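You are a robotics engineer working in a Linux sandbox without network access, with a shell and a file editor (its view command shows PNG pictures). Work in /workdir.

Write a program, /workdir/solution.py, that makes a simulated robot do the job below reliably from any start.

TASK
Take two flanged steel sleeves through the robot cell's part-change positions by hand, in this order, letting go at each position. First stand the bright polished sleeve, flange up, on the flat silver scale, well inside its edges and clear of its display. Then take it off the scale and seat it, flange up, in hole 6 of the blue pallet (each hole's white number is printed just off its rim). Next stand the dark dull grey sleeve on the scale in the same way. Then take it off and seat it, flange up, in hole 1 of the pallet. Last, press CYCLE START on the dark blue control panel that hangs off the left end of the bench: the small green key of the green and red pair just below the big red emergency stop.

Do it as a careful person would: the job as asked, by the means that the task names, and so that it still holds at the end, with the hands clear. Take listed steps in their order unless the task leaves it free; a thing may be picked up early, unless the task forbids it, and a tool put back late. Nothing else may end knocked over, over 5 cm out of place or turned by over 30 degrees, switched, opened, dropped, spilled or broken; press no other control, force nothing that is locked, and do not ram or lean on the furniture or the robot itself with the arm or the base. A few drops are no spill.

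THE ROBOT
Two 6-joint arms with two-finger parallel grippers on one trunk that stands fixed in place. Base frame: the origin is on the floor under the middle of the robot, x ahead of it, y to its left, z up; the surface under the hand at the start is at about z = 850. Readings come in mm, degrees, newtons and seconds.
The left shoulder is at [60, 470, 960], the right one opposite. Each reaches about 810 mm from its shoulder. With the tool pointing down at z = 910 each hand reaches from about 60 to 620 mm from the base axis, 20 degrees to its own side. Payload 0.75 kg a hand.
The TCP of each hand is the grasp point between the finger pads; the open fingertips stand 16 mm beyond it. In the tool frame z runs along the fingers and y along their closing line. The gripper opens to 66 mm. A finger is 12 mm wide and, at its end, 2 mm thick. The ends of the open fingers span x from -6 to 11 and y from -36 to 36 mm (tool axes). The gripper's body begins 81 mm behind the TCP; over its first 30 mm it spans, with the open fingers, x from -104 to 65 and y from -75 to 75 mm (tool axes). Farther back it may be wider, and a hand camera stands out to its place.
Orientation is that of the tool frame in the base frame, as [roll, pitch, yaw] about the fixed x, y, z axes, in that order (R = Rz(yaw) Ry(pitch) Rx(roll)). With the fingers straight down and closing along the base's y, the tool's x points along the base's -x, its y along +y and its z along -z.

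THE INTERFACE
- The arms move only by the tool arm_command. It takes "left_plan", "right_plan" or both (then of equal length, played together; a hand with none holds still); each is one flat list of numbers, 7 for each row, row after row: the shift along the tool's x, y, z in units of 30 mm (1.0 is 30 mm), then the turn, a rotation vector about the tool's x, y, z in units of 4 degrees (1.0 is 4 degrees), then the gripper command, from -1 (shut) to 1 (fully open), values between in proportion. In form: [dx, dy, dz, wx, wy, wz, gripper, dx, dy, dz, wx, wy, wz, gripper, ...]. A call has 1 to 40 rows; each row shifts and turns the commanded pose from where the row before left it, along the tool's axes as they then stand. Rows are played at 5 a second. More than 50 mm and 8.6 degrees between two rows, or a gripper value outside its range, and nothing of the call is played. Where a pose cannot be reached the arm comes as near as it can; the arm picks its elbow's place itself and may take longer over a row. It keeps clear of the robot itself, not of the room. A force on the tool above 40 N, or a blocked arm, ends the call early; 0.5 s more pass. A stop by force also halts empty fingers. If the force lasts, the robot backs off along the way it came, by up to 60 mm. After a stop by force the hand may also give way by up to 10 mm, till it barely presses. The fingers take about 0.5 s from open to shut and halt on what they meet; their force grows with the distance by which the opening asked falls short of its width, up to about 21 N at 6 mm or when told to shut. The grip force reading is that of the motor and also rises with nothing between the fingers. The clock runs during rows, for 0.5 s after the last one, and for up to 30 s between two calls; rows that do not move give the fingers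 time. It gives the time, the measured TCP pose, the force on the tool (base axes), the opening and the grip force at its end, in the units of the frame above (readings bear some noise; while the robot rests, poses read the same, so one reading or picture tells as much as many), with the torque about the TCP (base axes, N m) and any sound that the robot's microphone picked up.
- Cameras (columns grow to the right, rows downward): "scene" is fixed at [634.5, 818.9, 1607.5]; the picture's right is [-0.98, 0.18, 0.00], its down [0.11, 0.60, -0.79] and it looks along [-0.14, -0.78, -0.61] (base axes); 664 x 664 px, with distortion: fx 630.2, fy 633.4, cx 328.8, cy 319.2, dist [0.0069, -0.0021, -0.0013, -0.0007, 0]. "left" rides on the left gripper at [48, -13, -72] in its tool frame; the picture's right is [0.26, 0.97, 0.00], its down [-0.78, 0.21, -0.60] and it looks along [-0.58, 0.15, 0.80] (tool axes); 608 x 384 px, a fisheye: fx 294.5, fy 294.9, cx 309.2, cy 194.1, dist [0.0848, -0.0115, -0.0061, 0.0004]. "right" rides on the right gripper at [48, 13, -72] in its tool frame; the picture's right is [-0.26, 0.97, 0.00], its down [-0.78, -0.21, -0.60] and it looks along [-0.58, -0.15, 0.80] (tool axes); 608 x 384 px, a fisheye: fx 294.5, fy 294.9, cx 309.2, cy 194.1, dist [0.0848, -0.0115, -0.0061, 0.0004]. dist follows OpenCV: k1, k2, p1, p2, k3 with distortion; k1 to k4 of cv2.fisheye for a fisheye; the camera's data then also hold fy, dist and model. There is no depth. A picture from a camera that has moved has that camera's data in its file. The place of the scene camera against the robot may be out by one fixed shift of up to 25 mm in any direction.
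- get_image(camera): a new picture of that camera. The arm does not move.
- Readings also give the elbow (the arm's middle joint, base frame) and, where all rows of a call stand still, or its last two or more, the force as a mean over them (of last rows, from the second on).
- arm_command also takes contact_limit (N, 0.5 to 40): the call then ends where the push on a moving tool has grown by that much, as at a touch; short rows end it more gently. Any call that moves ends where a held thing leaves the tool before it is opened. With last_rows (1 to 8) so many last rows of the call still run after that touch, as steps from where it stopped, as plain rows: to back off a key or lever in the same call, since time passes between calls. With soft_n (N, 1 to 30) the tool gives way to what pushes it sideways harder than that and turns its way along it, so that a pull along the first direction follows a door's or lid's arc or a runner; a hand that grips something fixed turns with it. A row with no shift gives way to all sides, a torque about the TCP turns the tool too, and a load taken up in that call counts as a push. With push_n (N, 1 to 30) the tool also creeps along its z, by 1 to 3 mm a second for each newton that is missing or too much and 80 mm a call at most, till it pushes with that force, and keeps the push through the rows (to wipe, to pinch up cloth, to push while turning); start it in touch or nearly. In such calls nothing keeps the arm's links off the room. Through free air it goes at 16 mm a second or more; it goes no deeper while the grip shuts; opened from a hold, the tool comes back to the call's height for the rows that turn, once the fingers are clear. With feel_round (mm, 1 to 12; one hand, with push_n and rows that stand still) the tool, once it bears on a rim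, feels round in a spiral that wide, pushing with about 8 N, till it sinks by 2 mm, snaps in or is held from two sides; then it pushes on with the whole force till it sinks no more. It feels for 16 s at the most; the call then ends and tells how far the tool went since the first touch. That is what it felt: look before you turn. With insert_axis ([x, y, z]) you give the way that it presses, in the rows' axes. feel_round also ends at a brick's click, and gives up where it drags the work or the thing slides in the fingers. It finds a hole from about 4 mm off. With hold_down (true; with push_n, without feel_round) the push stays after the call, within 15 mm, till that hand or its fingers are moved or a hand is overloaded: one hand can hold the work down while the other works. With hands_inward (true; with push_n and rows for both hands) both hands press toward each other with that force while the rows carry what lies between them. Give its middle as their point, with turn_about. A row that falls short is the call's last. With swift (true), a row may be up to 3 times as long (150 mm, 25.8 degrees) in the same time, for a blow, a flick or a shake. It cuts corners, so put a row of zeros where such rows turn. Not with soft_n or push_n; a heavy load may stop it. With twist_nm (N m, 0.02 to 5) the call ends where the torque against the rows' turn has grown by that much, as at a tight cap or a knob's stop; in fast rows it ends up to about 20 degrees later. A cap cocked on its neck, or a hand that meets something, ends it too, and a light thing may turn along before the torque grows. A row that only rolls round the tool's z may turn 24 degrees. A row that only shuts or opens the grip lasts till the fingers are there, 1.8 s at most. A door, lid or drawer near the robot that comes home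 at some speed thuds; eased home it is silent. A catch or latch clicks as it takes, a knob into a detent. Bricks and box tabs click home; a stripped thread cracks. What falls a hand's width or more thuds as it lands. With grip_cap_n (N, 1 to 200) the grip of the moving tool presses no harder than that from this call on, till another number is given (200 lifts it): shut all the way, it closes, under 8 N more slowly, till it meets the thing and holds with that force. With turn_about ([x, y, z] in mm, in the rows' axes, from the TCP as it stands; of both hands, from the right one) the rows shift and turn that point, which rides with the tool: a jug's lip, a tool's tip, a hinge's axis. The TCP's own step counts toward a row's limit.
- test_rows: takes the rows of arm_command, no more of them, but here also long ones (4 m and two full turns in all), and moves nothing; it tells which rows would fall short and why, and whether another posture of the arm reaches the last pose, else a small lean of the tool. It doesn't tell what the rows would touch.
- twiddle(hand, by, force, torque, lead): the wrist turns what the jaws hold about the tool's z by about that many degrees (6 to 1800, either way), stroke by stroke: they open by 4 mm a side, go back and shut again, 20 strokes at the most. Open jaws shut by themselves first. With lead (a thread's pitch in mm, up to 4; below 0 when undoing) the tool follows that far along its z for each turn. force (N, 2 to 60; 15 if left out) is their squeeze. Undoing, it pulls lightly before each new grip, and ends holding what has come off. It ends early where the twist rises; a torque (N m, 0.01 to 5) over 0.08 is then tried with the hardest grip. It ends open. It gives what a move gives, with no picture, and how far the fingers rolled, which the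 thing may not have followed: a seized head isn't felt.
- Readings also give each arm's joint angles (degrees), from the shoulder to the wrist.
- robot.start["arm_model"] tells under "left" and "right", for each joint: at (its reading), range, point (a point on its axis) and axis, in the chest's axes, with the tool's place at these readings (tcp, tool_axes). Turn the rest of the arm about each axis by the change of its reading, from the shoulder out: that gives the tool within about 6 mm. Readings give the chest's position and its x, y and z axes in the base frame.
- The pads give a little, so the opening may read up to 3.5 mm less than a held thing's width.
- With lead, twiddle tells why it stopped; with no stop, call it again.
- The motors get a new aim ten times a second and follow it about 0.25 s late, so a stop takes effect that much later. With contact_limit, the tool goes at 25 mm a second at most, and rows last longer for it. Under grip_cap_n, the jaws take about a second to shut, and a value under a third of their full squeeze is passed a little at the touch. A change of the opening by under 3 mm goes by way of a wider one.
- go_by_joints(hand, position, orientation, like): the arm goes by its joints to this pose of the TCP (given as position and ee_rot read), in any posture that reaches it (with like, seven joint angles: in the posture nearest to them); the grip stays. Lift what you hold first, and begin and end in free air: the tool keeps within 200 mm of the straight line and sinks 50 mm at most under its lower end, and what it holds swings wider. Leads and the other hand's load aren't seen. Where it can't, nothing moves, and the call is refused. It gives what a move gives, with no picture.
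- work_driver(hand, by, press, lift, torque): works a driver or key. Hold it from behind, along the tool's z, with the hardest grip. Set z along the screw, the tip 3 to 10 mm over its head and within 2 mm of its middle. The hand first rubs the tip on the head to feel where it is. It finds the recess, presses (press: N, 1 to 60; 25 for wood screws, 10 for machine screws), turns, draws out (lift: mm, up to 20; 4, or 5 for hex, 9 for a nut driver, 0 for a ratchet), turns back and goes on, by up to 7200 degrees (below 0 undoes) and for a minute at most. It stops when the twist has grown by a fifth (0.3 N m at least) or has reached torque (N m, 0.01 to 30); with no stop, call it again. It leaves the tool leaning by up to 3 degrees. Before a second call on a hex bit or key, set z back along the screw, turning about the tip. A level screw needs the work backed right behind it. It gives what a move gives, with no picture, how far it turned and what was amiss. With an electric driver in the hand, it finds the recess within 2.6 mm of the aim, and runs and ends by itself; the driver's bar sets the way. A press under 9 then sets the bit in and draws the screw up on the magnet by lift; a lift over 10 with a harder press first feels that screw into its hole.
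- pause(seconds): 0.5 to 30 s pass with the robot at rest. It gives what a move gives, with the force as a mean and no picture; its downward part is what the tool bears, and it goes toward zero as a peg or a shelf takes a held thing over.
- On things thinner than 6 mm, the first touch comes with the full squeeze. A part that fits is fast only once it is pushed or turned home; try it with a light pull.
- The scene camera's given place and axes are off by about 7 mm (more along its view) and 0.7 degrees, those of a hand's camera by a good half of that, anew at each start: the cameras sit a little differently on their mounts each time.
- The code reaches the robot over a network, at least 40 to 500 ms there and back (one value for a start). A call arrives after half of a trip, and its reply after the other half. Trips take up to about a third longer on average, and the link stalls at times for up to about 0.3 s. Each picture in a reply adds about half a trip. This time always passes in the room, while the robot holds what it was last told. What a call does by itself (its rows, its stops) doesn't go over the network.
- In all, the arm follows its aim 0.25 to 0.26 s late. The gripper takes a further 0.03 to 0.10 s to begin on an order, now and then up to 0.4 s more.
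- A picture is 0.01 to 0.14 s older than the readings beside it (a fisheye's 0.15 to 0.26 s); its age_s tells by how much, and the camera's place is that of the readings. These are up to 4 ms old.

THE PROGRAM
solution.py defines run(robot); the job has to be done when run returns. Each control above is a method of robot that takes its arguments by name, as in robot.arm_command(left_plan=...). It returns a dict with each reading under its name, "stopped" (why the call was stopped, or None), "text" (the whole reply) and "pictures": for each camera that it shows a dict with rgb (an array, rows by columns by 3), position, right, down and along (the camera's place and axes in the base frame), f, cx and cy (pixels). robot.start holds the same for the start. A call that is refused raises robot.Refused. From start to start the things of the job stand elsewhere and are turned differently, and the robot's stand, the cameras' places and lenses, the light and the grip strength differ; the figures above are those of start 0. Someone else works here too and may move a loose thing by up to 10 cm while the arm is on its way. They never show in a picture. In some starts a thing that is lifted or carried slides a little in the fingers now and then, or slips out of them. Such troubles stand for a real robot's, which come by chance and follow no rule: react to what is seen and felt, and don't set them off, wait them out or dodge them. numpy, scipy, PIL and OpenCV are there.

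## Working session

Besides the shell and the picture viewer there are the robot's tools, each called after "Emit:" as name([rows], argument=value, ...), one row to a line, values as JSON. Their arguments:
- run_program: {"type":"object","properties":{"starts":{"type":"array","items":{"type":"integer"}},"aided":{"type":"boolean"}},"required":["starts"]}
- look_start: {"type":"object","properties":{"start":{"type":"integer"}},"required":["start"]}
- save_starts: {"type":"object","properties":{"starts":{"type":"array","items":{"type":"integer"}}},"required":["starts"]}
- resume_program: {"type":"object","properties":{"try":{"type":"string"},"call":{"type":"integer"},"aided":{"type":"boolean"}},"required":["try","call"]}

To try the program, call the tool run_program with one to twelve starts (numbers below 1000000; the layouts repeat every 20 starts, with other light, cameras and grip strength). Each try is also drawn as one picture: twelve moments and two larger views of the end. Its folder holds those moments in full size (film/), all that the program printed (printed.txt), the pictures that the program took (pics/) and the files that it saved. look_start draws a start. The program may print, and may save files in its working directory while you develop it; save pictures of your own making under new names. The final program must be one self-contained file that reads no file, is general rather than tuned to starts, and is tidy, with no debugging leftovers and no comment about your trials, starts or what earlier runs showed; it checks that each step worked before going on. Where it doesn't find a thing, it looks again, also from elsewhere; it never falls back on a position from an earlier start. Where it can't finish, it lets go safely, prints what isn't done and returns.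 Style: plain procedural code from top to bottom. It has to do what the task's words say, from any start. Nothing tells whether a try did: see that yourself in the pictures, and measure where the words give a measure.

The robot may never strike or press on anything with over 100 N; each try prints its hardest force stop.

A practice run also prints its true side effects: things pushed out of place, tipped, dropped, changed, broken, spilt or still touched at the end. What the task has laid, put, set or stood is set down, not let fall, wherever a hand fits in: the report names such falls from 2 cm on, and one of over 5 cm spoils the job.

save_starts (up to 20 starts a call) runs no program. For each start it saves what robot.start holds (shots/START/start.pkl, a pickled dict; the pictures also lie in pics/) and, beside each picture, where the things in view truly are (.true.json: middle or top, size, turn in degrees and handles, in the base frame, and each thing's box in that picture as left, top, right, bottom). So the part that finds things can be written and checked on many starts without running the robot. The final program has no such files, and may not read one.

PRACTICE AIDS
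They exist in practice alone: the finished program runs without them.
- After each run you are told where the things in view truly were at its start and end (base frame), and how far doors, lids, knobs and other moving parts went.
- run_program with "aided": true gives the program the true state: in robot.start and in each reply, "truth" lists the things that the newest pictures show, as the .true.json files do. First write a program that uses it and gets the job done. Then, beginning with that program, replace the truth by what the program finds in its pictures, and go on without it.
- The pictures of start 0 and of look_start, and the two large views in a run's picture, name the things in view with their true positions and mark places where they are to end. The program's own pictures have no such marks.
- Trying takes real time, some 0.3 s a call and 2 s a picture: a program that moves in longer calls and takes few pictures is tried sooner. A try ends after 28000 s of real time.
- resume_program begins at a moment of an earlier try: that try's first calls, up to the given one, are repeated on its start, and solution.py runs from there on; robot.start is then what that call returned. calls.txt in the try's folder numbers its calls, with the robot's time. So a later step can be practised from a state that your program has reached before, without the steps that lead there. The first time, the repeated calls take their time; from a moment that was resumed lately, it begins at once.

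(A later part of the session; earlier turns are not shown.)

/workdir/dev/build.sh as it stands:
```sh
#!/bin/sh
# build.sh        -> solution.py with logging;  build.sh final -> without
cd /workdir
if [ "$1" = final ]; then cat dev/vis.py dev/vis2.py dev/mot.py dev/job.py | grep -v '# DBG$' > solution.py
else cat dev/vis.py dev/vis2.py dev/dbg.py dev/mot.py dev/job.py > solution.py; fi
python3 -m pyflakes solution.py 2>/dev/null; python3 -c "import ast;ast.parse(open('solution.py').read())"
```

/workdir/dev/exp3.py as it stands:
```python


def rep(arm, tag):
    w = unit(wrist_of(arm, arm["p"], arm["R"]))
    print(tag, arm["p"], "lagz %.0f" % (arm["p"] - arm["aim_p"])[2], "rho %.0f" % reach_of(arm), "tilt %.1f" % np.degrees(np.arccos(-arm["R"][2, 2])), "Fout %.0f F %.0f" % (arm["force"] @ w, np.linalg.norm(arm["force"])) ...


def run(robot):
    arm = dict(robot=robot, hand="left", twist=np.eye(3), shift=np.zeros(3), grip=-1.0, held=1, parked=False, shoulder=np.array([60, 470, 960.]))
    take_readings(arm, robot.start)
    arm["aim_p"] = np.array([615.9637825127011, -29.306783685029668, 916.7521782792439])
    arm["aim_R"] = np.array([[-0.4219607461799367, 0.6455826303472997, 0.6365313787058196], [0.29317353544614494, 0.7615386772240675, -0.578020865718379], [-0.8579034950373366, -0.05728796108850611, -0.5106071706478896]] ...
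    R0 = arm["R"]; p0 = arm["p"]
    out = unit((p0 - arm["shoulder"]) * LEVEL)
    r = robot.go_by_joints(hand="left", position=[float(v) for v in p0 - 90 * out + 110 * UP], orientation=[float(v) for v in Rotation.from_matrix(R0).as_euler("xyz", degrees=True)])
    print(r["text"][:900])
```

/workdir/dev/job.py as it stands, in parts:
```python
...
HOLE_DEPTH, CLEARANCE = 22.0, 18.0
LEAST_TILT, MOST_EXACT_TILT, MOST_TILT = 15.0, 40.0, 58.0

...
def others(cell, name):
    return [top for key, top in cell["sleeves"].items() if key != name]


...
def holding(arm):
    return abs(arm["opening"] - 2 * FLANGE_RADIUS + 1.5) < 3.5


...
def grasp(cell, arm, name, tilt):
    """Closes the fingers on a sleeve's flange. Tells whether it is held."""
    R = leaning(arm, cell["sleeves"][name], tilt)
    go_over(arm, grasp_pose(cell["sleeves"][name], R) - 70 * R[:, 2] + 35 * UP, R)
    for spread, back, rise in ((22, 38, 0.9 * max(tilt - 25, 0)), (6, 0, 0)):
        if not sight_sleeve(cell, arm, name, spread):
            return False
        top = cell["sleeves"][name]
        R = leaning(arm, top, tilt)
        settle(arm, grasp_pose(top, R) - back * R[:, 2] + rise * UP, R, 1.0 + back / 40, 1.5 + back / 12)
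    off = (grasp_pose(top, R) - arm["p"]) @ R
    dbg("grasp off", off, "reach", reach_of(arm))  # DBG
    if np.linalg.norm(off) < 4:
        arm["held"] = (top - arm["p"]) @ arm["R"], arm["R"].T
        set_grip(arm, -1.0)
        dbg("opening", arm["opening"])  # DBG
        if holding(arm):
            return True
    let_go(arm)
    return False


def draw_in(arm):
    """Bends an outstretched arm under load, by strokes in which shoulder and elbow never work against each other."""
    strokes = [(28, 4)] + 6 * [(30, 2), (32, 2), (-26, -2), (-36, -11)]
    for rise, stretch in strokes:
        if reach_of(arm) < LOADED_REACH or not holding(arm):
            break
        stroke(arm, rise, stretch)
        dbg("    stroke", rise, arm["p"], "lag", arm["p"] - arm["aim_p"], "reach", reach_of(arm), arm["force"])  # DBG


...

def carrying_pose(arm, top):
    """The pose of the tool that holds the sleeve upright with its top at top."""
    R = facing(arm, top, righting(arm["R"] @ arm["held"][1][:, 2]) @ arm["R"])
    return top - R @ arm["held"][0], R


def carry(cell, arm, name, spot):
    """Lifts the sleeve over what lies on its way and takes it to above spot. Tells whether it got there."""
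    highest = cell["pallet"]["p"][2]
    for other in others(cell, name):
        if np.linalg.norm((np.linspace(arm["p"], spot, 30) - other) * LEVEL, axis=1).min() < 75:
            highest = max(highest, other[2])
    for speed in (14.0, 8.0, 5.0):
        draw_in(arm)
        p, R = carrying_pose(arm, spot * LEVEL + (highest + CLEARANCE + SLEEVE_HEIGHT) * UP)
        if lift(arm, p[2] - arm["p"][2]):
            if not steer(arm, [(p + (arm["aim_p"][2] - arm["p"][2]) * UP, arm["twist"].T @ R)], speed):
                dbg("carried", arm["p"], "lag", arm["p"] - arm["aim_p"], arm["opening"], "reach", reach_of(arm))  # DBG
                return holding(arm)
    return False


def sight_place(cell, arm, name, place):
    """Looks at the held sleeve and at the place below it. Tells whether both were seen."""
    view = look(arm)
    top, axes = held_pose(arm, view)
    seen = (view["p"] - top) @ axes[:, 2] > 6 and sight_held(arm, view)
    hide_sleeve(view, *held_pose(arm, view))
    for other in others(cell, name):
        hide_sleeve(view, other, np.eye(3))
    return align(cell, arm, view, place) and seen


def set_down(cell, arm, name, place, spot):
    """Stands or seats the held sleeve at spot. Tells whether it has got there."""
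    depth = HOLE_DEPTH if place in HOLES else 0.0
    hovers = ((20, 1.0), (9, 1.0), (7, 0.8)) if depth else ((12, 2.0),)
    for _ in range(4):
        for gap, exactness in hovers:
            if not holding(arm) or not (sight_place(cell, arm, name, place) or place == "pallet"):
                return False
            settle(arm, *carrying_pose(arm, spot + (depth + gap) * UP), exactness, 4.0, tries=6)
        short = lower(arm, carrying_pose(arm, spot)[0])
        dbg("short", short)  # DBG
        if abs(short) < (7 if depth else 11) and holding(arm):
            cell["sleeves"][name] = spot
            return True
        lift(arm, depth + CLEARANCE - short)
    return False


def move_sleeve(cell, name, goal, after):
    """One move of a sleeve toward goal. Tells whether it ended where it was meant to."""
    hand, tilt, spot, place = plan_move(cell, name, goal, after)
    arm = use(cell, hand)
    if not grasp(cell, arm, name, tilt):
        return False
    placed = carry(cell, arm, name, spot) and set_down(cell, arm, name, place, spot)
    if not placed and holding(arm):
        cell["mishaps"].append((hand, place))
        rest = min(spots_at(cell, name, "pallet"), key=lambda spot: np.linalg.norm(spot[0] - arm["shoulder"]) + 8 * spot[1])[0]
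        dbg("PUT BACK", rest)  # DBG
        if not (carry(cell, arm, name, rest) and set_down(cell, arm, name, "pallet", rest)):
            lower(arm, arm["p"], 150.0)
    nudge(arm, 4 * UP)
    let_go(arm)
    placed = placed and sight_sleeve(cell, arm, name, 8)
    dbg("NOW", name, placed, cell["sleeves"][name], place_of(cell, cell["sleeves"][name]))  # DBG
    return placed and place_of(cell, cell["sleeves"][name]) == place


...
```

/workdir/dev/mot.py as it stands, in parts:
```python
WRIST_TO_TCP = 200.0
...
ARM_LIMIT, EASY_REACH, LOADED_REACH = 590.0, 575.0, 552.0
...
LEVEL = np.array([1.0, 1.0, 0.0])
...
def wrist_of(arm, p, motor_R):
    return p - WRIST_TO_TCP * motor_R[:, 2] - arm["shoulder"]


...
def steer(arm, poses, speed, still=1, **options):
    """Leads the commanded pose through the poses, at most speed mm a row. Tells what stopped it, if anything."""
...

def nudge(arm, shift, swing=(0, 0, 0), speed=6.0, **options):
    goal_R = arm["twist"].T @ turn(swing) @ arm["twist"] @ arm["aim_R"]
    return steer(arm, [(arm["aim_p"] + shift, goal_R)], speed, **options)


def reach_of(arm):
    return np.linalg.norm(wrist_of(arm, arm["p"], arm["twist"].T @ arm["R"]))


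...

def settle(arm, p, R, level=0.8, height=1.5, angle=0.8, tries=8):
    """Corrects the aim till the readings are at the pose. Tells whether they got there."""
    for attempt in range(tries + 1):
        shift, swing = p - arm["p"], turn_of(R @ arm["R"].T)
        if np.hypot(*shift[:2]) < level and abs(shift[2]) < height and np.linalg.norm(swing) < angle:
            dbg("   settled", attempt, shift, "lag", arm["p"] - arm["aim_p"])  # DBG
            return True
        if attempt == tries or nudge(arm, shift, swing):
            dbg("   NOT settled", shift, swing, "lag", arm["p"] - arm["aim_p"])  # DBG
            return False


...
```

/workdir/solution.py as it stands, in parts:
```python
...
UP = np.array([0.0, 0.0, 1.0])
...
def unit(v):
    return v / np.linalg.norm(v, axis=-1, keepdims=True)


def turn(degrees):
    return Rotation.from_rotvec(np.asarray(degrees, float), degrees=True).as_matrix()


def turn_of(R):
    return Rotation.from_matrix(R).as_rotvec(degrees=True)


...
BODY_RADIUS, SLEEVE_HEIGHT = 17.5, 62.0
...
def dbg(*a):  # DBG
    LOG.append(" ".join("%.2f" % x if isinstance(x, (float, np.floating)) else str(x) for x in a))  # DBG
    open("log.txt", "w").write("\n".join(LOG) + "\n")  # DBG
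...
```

Emit:
resume_program(try="008_start8", call=162)

```text
start 8: the program ran to its end; ended at 322 s after 1 calls; force stops 1, the hardest at 40 N; side effects: raw is still touched; picture: runs/009_start8/film.png
truly, at the start (base frame, mm): polished sleeve middle [428.0, 177.0, 881.0], turned 76.0 degrees; bench scale pan top [418.0, -254.0, 868.0], turned -90.0 degrees; pallet nest 6 top [350.0, -102.0, 858.0], turned -90.0 degrees; dull sleeve middle [618.0, -24.0, 881.0], turned 148.0 degrees; pallet nest 1 top [430.0, 54.0, 858.0], turned -90.0 degrees; cycle start key middle [830.0, 374.0, 1118.0], slid to -0.0 (shut 0.0, open 2.0); bench scale tare button middle [314.0, -309.0, 869.0], slid to -0.0 (shut 0.0, open 2.0); path clear button middle [590.0, -488.0, 916.0], slid to -0.0 (shut 0.0, open 4.0); bench scale middle [400.0, -254.0, 859.0], turned -90.0 degrees; path selector middle [605.0, -435.0, 919.0], turned to 40.0 degrees (shut 0.0, open 120.0); fixture key middle [537.0, -240.0, 941.0], turned -90.0 degrees; touch pad five middle [585.0, -340.0, 911.0], slid to -0.0 (shut 0.0, open 5.0); plain spare fixture key middle [521.0, -240.0, 909.0], turned to 0.0 degrees (shut 0.0, open 80.0)
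truly, at the end (base frame, mm): polished sleeve middle [350.0, -100.0, 889.0], turned 62.0 degrees; bench scale pan top [418.0, -254.0, 868.0], turned -90.0 degrees; pallet nest 6 top [350.0, -102.0, 858.0], turned -90.0 degrees; dull sleeve middle [583.0, 8.0, 881.0], turned 148.0 degrees; pallet nest 1 top [430.0, 54.0, 858.0], turned -90.0 degrees; cycle start key middle [830.0, 374.0, 1118.0], slid to -0.0 (shut 0.0, open 2.0); touch pad one middle [595.0, -140.0, 921.0], slid to -0.0 (shut 0.0, open 5.0); sponge middle [740.0, 100.0, 866.0]; parts pallet middle [390.0, -24.0, 865.0], turned -90.0 degrees; touch pad two middle [735.0, -150.0, 1021.0], slid to -0.0 (shut 0.0, open 5.0); fixture key middle [537.0, -240.0, 941.0], turned -90.0 degrees; plain spare fixture key middle [521.0, -240.0, 909.0], turned to 0.0 degrees (shut 0.0, open 80.0); touch pad three middle [635.0, -240.0, 961.0], slid to -0.0 (shut 0.0, open 5.0); bench scale middle [400.0, -254.0, 859.0], turned -90.0 degrees; bench scale tare button middle [314.0, -309.0, 869.0], slid to -0.0 (shut 0.0, open 2.0); left bench drawer middle [463.0, -233.0, 703.0], slid to 0.0 (shut 0.0, open 400.0)
truly, parts that move: cycle start key slides from 0 (shut) to 2 (open) mm: -0 at the start, -0 to -0 on the way, -0 at the end; bench scale tare button slides from 0 (shut) to 2 (open) mm: -0 at the start, -0 to -0 on the way, -0 at the end; path clear button slides from 0 (shut) to 4 (open) mm: -0 at the start, -0 to -0 on the way, -0 at the end; path selector turns from 0 (shut) to 120 (open) degrees: 40 at the start, 40 to 40 on the way, 40 at the end; touch pad five slides from 0 (shut) to 5 (open) mm: -0 at the start, -0 to -0 on the way, -0 at the end; plain spare fixture key turns from 0 (shut) to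 80 (open) degrees: 0 at the start, 0 to 0 on the way, 0 at the end; touch pad one slides from 0 (shut) to 5 (open) mm: -0 at the start, -0 to -0 on the way, -0 at the end; touch pad three slides from 0 (shut) to 5 (open) mm: -0 at the start, -0 to -0 on the way, -0 at the end
time: 321.9
left_position: [580.9, 3.9, 911.7]
left_ee_rot: [-176.1, 52.5, 143.0]
left_wrist_force: [-17.6, 17.3, -2.8]
left_ft_torque: [-0.23, -0.22, -0.06]
left_grip_width: 55.8
left_finger_force: 21.6
left_joint angles: [41.8, 45.5, 0.0, 62.9, 0.3, 19.0, 2.6]
left_elbow: [249.7, 300.4, 1128.6]
right_position: [300.7, -469.5, 1157.7]
right_ee_rot: [-179.6, -3.8, 177.1]
right_wrist_force: [0.6, 0.7, 0.4]
right_ft_torque: [-0.08, -0.02, -0.03]
right_grip_width: 66.1
right_finger_force: 0.1
right_joint angles: [0.2, -17.1, 0.0, 89.1, -0.2, 111.8, 3.0]
right_elbow: [28.0, -471.8, 1263.4]
chest position: [-0.0, -0.1, 960.0]
chest axes: [[1.0, 0.0001, -0.0001], [-0.0001, 1.0, 0.0], [0.0001, 0.0, 1.0]]
stops so far: 1, the hardest at 40 N
stopped (left hand): the force on the tool passed its limit at 40 N (the readings are from after the stop); the commanded pose is now the measured one
```

```bash
cd /workdir; cat > dev/lw.py <<'E'
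import sys,re
for d in sys.argv[1:]:
    seq=[]
    for l in open(d+'/log.txt'):
        if 'PLAN' in l: plan=l.split('->')[1].split(); plan=plan[1][0]+plan[2][:2]+'>'+plan[-1]
        if l.strip().startswith('lower'):
            v=[float(x) for x in re.findall(r'-?\d+\.\d*',l)]; seq.append((-v[2],v[5],v[8]))
        elif seq and 'short' in l:
            print(plan,' '.join('%.0f:%.0f'%(a,c) for a,b,c in seq[-11:]),'lag %.0f'%seq[-1][1]); seq=[]
E
python3 dev/lw.py runs/008_start0 runs/008_start8
```

```text
l22>pallet 6:-4 4:-1 1:-2 -0:3 -0:3 -0:4 0:7 -0:9 -0:13 -0:12 -0:14 lag 7
r15>scale 15:-3 14:1 13:0 10:2 8:2 6:3 2:2 0:5 -0:10 -0:16 lag 9
r15>6 27:2 22:3 19:2 16:2 10:2 7:3 3:2 -2:3 -3:6 -3:14 -4:16 lag 7
l47>pallet 15:-2 12:2 9:4 6:2 2:3 1:6 1:7 lag 8
r28>scale 10:-7 9:-0 9:3 4:3 -0:2 -2:6 -2:12 -2:15 lag 7
r29>pallet 10:3 5:1 2:2 1:4 0:9 0:13 0:13 0:14 lag 5
l15>1 28:2 24:2 21:2 16:2 13:2 9:2 6:3 1:1 -0:9 lag 6
l15>pallet 9:-12 10:-1 7:0 6:1 1:1 -1:7 -1:10 -1:13 -1:14 -1:16 lag 5
r21>scale 16:-3 14:-2 14:-0 12:1 10:1 8:2 4:3 0:2 -0:6 -1:12 lag 7
r15>6 28:3 24:2 19:2 15:2 12:3 8:3 3:2 -1:2 -3:9 -3:13 -3:16 lag 8
l24>pallet 13:-5 13:-2 9:-2 6:-2 6:-0 3:-1 0:0 -0:3 -0:6 -0:7 -0:9 lag 8
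r20>scale 10:-9 10:-1 8:0 5:2 2:2 -0:7 -1:13 -3:14 lag 6
r35>1 8:1 5:2 4:2 1:3 0:6 0:10 -0:12 lag 6
l15>1 27:-8 24:-3 23:2 lag 6
l15>1 32:-0 27:-1 24:-1 22:-0 20:-0 17:-0 15:1 12:0 11:-2 11:2 8:2 lag 6
l15>1 26:-5 26:0 21:2 17:2 14:2 9:1 8:2 lag 6
l15>1 28:1 24:1 22:2 19:1 18:2 14:2 13:3 lag 7
l15>1 12:-9 11:-3 10:3 lag 6
l15>1 27:-8 27:2 lag 6
l15>1 28:-6 28:2 22:2 17:2 14:2 12:2 10:2 lag 6
l15>1 29:1 23:1 20:1 18:3 15:2 11:2 10:2 lag 7
l15>1 29:-9 28:3 lag 5
l15>1 13:-6 8:-7 8:-2 lag 5
r36>1 14:-0 10:-0 9:0 6:1 4:0 4:2 1:2 0:6 0:9 0:11 0:11 lag 8
```

```bash
cd /workdir; python3 - <<'E'
m=open('dev/mot.py').read()
a=m.index("def nudge("); b=m.index("def settle(")
m=m[:a]+'''def turned_aim(arm, swing):
    return arm["twist"].T @ turn(swing) @ arm["twist"] @ arm["aim_R"]


def nudge(arm, shift, swing=(0, 0, 0), speed=6.0):
    return steer(arm, [(arm["aim_p"] + shift, turned_aim(arm, swing))], speed)


def turn_to(arm, R):
    return turn_of(R @ arm["R"].T)


def wrist_now(arm):
    return wrist_of(arm, arm["p"], arm["twist"].T @ arm["R"])


def stroke(arm, degrees, stretch, R):
    """Swings the arm up about its shoulder and lengthens it by stretch, with the tool turning back toward R."""
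    wrist = wrist_of(arm, arm["aim_p"], arm["aim_R"])
    swing = turn(degrees * unit(np.cross(wrist, UP)))
    aim_R = swing @ turned_aim(arm, turn_to(arm, R))
    return steer(arm, [(arm["shoulder"] + swing @ (wrist + stretch * unit(wrist)) + WRIST_TO_TCP * aim_R[:, 2], aim_R)], 9.0)


'''+m[b:]
m=m.replace('shift, swing = p - arm["p"], turn_of(R @ arm["R"].T)','shift, swing = p - arm["p"], turn_to(arm, R)')
open('dev/mot.py','w').write(m)
j=open('dev/job.py').read()
j=j.replace('"reach", reach_of(arm))  # DBG','"reach", np.linalg.norm(wrist_now(arm)))  # DBG')
j=j.replace("15.0, 40.0, 58.0","15.0, 40.0, 63.0")
a=j.index("def draw_in"); b=j.index("def carrying_pose")
j=j[:a]+'''def outstretched(arm, margin):
    """Whether drawing a load straight in would make the joints' friction read as an overload."""
    leverage = np.linalg.norm((arm["p"] - arm["shoulder"]) * LEVEL) - 600
    return np.linalg.norm(wrist_now(arm)) + 0.37 * max(leverage, 0) > LOADED_REACH - margin


def draw_in(arm, height, margin):
    """Bends an outstretched arm under load: by turns the shoulder raises it above height, and the elbow lets it sink."""
    R, rising = arm["R"], True
    for _ in range(150):
        above = arm["p"][2] - height
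        if not holding(arm) or (above > -3 and not outstretched(arm, margin)):
            break
        rising = above < (35 if rising else 5)
        outward = arm["force"] @ unit(wrist_now(arm))
        if rising:
            stroke(arm, 1.1, 1.5 * (outward > 20), R)
        else:
            stroke(arm, -1.1, -4.0 * (outward < 12), R)
        dbg("    stroke", rising, arm["p"], "lag %.0f reach %.0f out %.0f F %.0f" % ((arm["p"] - arm["aim_p"])[2], np.linalg.norm(wrist_now(arm)), arm["force"] @ unit(wrist_now(arm)), np.linalg.norm(arm["force"])), turn_to(arm, R))  # DBG


def lift(arm, height):
    """Raises the held sleeve straight up by height, in steps that keep it over its spot. Tells whether it got there."""
    goal, R = arm["p"] + height * UP, arm["R"]
    for _ in range(24):
        shift = goal - arm["p"]
        dbg("    lift", shift, "lag", arm["p"] - arm["aim_p"], arm["force"], arm["opening"], turn_to(arm, R))  # DBG
        if shift[2] < 3 or not holding(arm) or nudge(arm, 0.8 * shift * LEVEL + 8 * UP, turn_to(arm, R)):
            break
    return holding(arm) and arm["p"][2] > goal[2] - 3


def lower(arm, goal, R, beyond=12.0):
    """Lowers the held sleeve straight down till it bears on something. Tells how far above goal the tool is then."""
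    heights = [np.inf, np.inf]
    for _ in range(70):
        shift = goal - arm["p"]
        heights.append(arm["p"][2])
        dbg("    lower", shift, "lag", arm["p"] - arm["aim_p"], arm["force"], arm["opening"])  # DBG
        bearing = arm["force"][2] > 8.5 and heights[-3] - heights[-1] < 2.5
        if bearing or shift[2] > beyond or not holding(arm) or nudge(arm, 0.6 * shift * LEVEL - 4 * UP, 0.6 * turn_to(arm, R)):
            break
    return arm["p"][2] - goal[2]


'''+j[b:]
a=j.index("def carry(cell"); b=j.index("def sight_place")
j=j[:a]+'''def carry(cell, arm, name, spot):
    """Lifts the sleeve over what lies on its way and takes it to above spot. Tells whether it got there."""
    for attempt in range(3):
        way = np.linspace(arm["p"], spot, 30) * LEVEL
        tops = [spot * LEVEL + (cell["pallet"]["p"][2] + CLEARANCE + SLEEVE_HEIGHT) * UP]
        for other in others(cell, name):
            near = way[np.linalg.norm(way - other * LEVEL, axis=1) < 72]
            if len(near):
                tops.insert(0, near[-1] + (other[2] + CLEARANCE + SLEEVE_HEIGHT) * UP)
        poses = [carrying_pose(arm, top) for top in tops]
        height = poses[0][0][2]
        if outstretched(arm, 20 * attempt):
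            draw_in(arm, height, 20 * attempt + 4)
        if lift(arm, height - arm["p"][2]):
            sag, droop = (arm["aim_p"][2] - arm["p"][2]) * UP, arm["R"].T @ arm["twist"] @ arm["aim_R"]
            if not steer(arm, [(p + sag, arm["twist"].T @ R @ droop) for p, R in poses], 14.0 - 4 * attempt):
                dbg("carried", arm["p"], "lag", arm["p"] - arm["aim_p"], arm["opening"], "reach", np.linalg.norm(wrist_now(arm)))  # DBG
                return holding(arm)
    return False


'''+j[b:]
j=j.replace("short = lower(arm, carrying_pose(arm, spot)[0])","short = lower(arm, *carrying_pose(arm, spot))").replace('lower(arm, arm["p"], 150.0)','lower(arm, arm["p"], arm["R"], 150.0)')
open('dev/job.py','w').write(j)
e=open('dev/exp3.py').read()
e=e[:e.index('    R0 = arm["R"]')]+'''    arm["held"] = np.array([3.0, 0, -2.0]), arm["R"].T
    cell = dict(pallet=dict(p=np.array([390, -24, 880.])), sleeves={})
    print(carry(cell, arm, "dull", np.array([390, 15, 942.])))
'''
open('dev/exp3.py','w').write(e)
E
dev/build.sh; cat dev/exp3.py >> solution.py
```

```text
(no output)
```

Emit:
resume_program(try="008_start8", call=162)

```text
start 8: the program ran to its end; ended at 996 s after 453 calls; force stops 112, the hardest at 40 N; side effects: raw is still touched; picture: runs/010_start8/film.png
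truly, at the start (base frame, mm): polished sleeve middle [428.0, 177.0, 881.0], turned 76.0 degrees; bench scale pan top [418.0, -254.0, 868.0], turned -90.0 degrees; pallet nest 6 top [350.0, -102.0, 858.0], turned -90.0 degrees; dull sleeve middle [618.0, -24.0, 881.0], turned 148.0 degrees; pallet nest 1 top [430.0, 54.0, 858.0], turned -90.0 degrees; cycle start key middle [830.0, 374.0, 1118.0], slid to -0.0 (shut 0.0, open 2.0); bench scale tare button middle [314.0, -309.0, 869.0], slid to -0.0 (shut 0.0, open 2.0); path clear button middle [590.0, -488.0, 916.0], slid to -0.0 (shut 0.0, open 4.0); bench scale middle [400.0, -254.0, 859.0], turned -90.0 degrees; path selector middle [605.0, -435.0, 919.0], turned to 40.0 degrees (shut 0.0, open 120.0); fixture key middle [537.0, -240.0, 941.0], turned -90.0 degrees; touch pad five middle [585.0, -340.0, 911.0], slid to -0.0 (shut 0.0, open 5.0); plain spare fixture key middle [521.0, -240.0, 909.0], turned to 0.0 degrees (shut 0.0, open 80.0)
truly, at the end (base frame, mm): polished sleeve middle [350.0, -100.0, 889.0], turned 62.0 degrees; bench scale pan top [418.0, -254.0, 868.0], turned -90.0 degrees; pallet nest 6 top [350.0, -102.0, 858.0], turned -90.0 degrees; dull sleeve middle [582.0, -5.0, 956.0], turned 148.0 degrees; pallet nest 1 top [430.0, 54.0, 858.0], turned -90.0 degrees; cycle start key middle [830.0, 374.0, 1118.0], slid to -0.0 (shut 0.0, open 2.0); touch pad one middle [595.0, -140.0, 921.0], slid to -0.0 (shut 0.0, open 5.0); touch pad two middle [735.0, -150.0, 1021.0], slid to -0.0 (shut 0.0, open 5.0); sponge middle [740.0, 100.0, 866.0]; parts pallet middle [390.0, -24.0, 865.0], turned -90.0 degrees; touch pad three middle [635.0, -240.0, 961.0], slid to -0.0 (shut 0.0, open 5.0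); fixture key middle [537.0, -240.0, 941.0], turned -90.0 degrees; fixture key ring middle [521.0, -240.0, 930.0], turned to 0.0 degrees (shut 0.0, open 360.0); plain spare fixture key middle [521.0, -240.0, 909.0], turned to 0.0 degrees (shut 0.0, open 80.0); touch pad four middle [750.0, -280.0, 1071.0], slid to -0.0 (shut 0.0, open 5.0); bench scale middle [400.0, -254.0, 859.0], turned -90.0 degrees
truly, parts that move: cycle start key slides from 0 (shut) to 2 (open) mm: -0 at the start, -0 to -0 on the way, -0 at the end; bench scale tare button slides from 0 (shut) to 2 (open) mm: -0 at the start, -0 to -0 on the way, -0 at the end; path clear button slides from 0 (shut) to 4 (open) mm: -0 at the start, -0 to -0 on the way, -0 at the end; path selector turns from 0 (shut) to 120 (open) degrees: 40 at the start, 40 to 40 on the way, 40 at the end; touch pad five slides from 0 (shut) to 5 (open) mm: -0 at the start, -0 to -0 on the way, -0 at the end; plain spare fixture key turns from 0 (shut) to 80 (open) degrees: 0 at the start, 0 to 0 on the way, 0 at the end; touch pad one slides from 0 (shut) to 5 (open) mm: -0 at the start, -0 to -0 on the way, -0 at the end; touch pad two slides from 0 (shut) to 5 (open) mm: -0 at the start, -0 to -0 on the way, -0 at the end
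False
```

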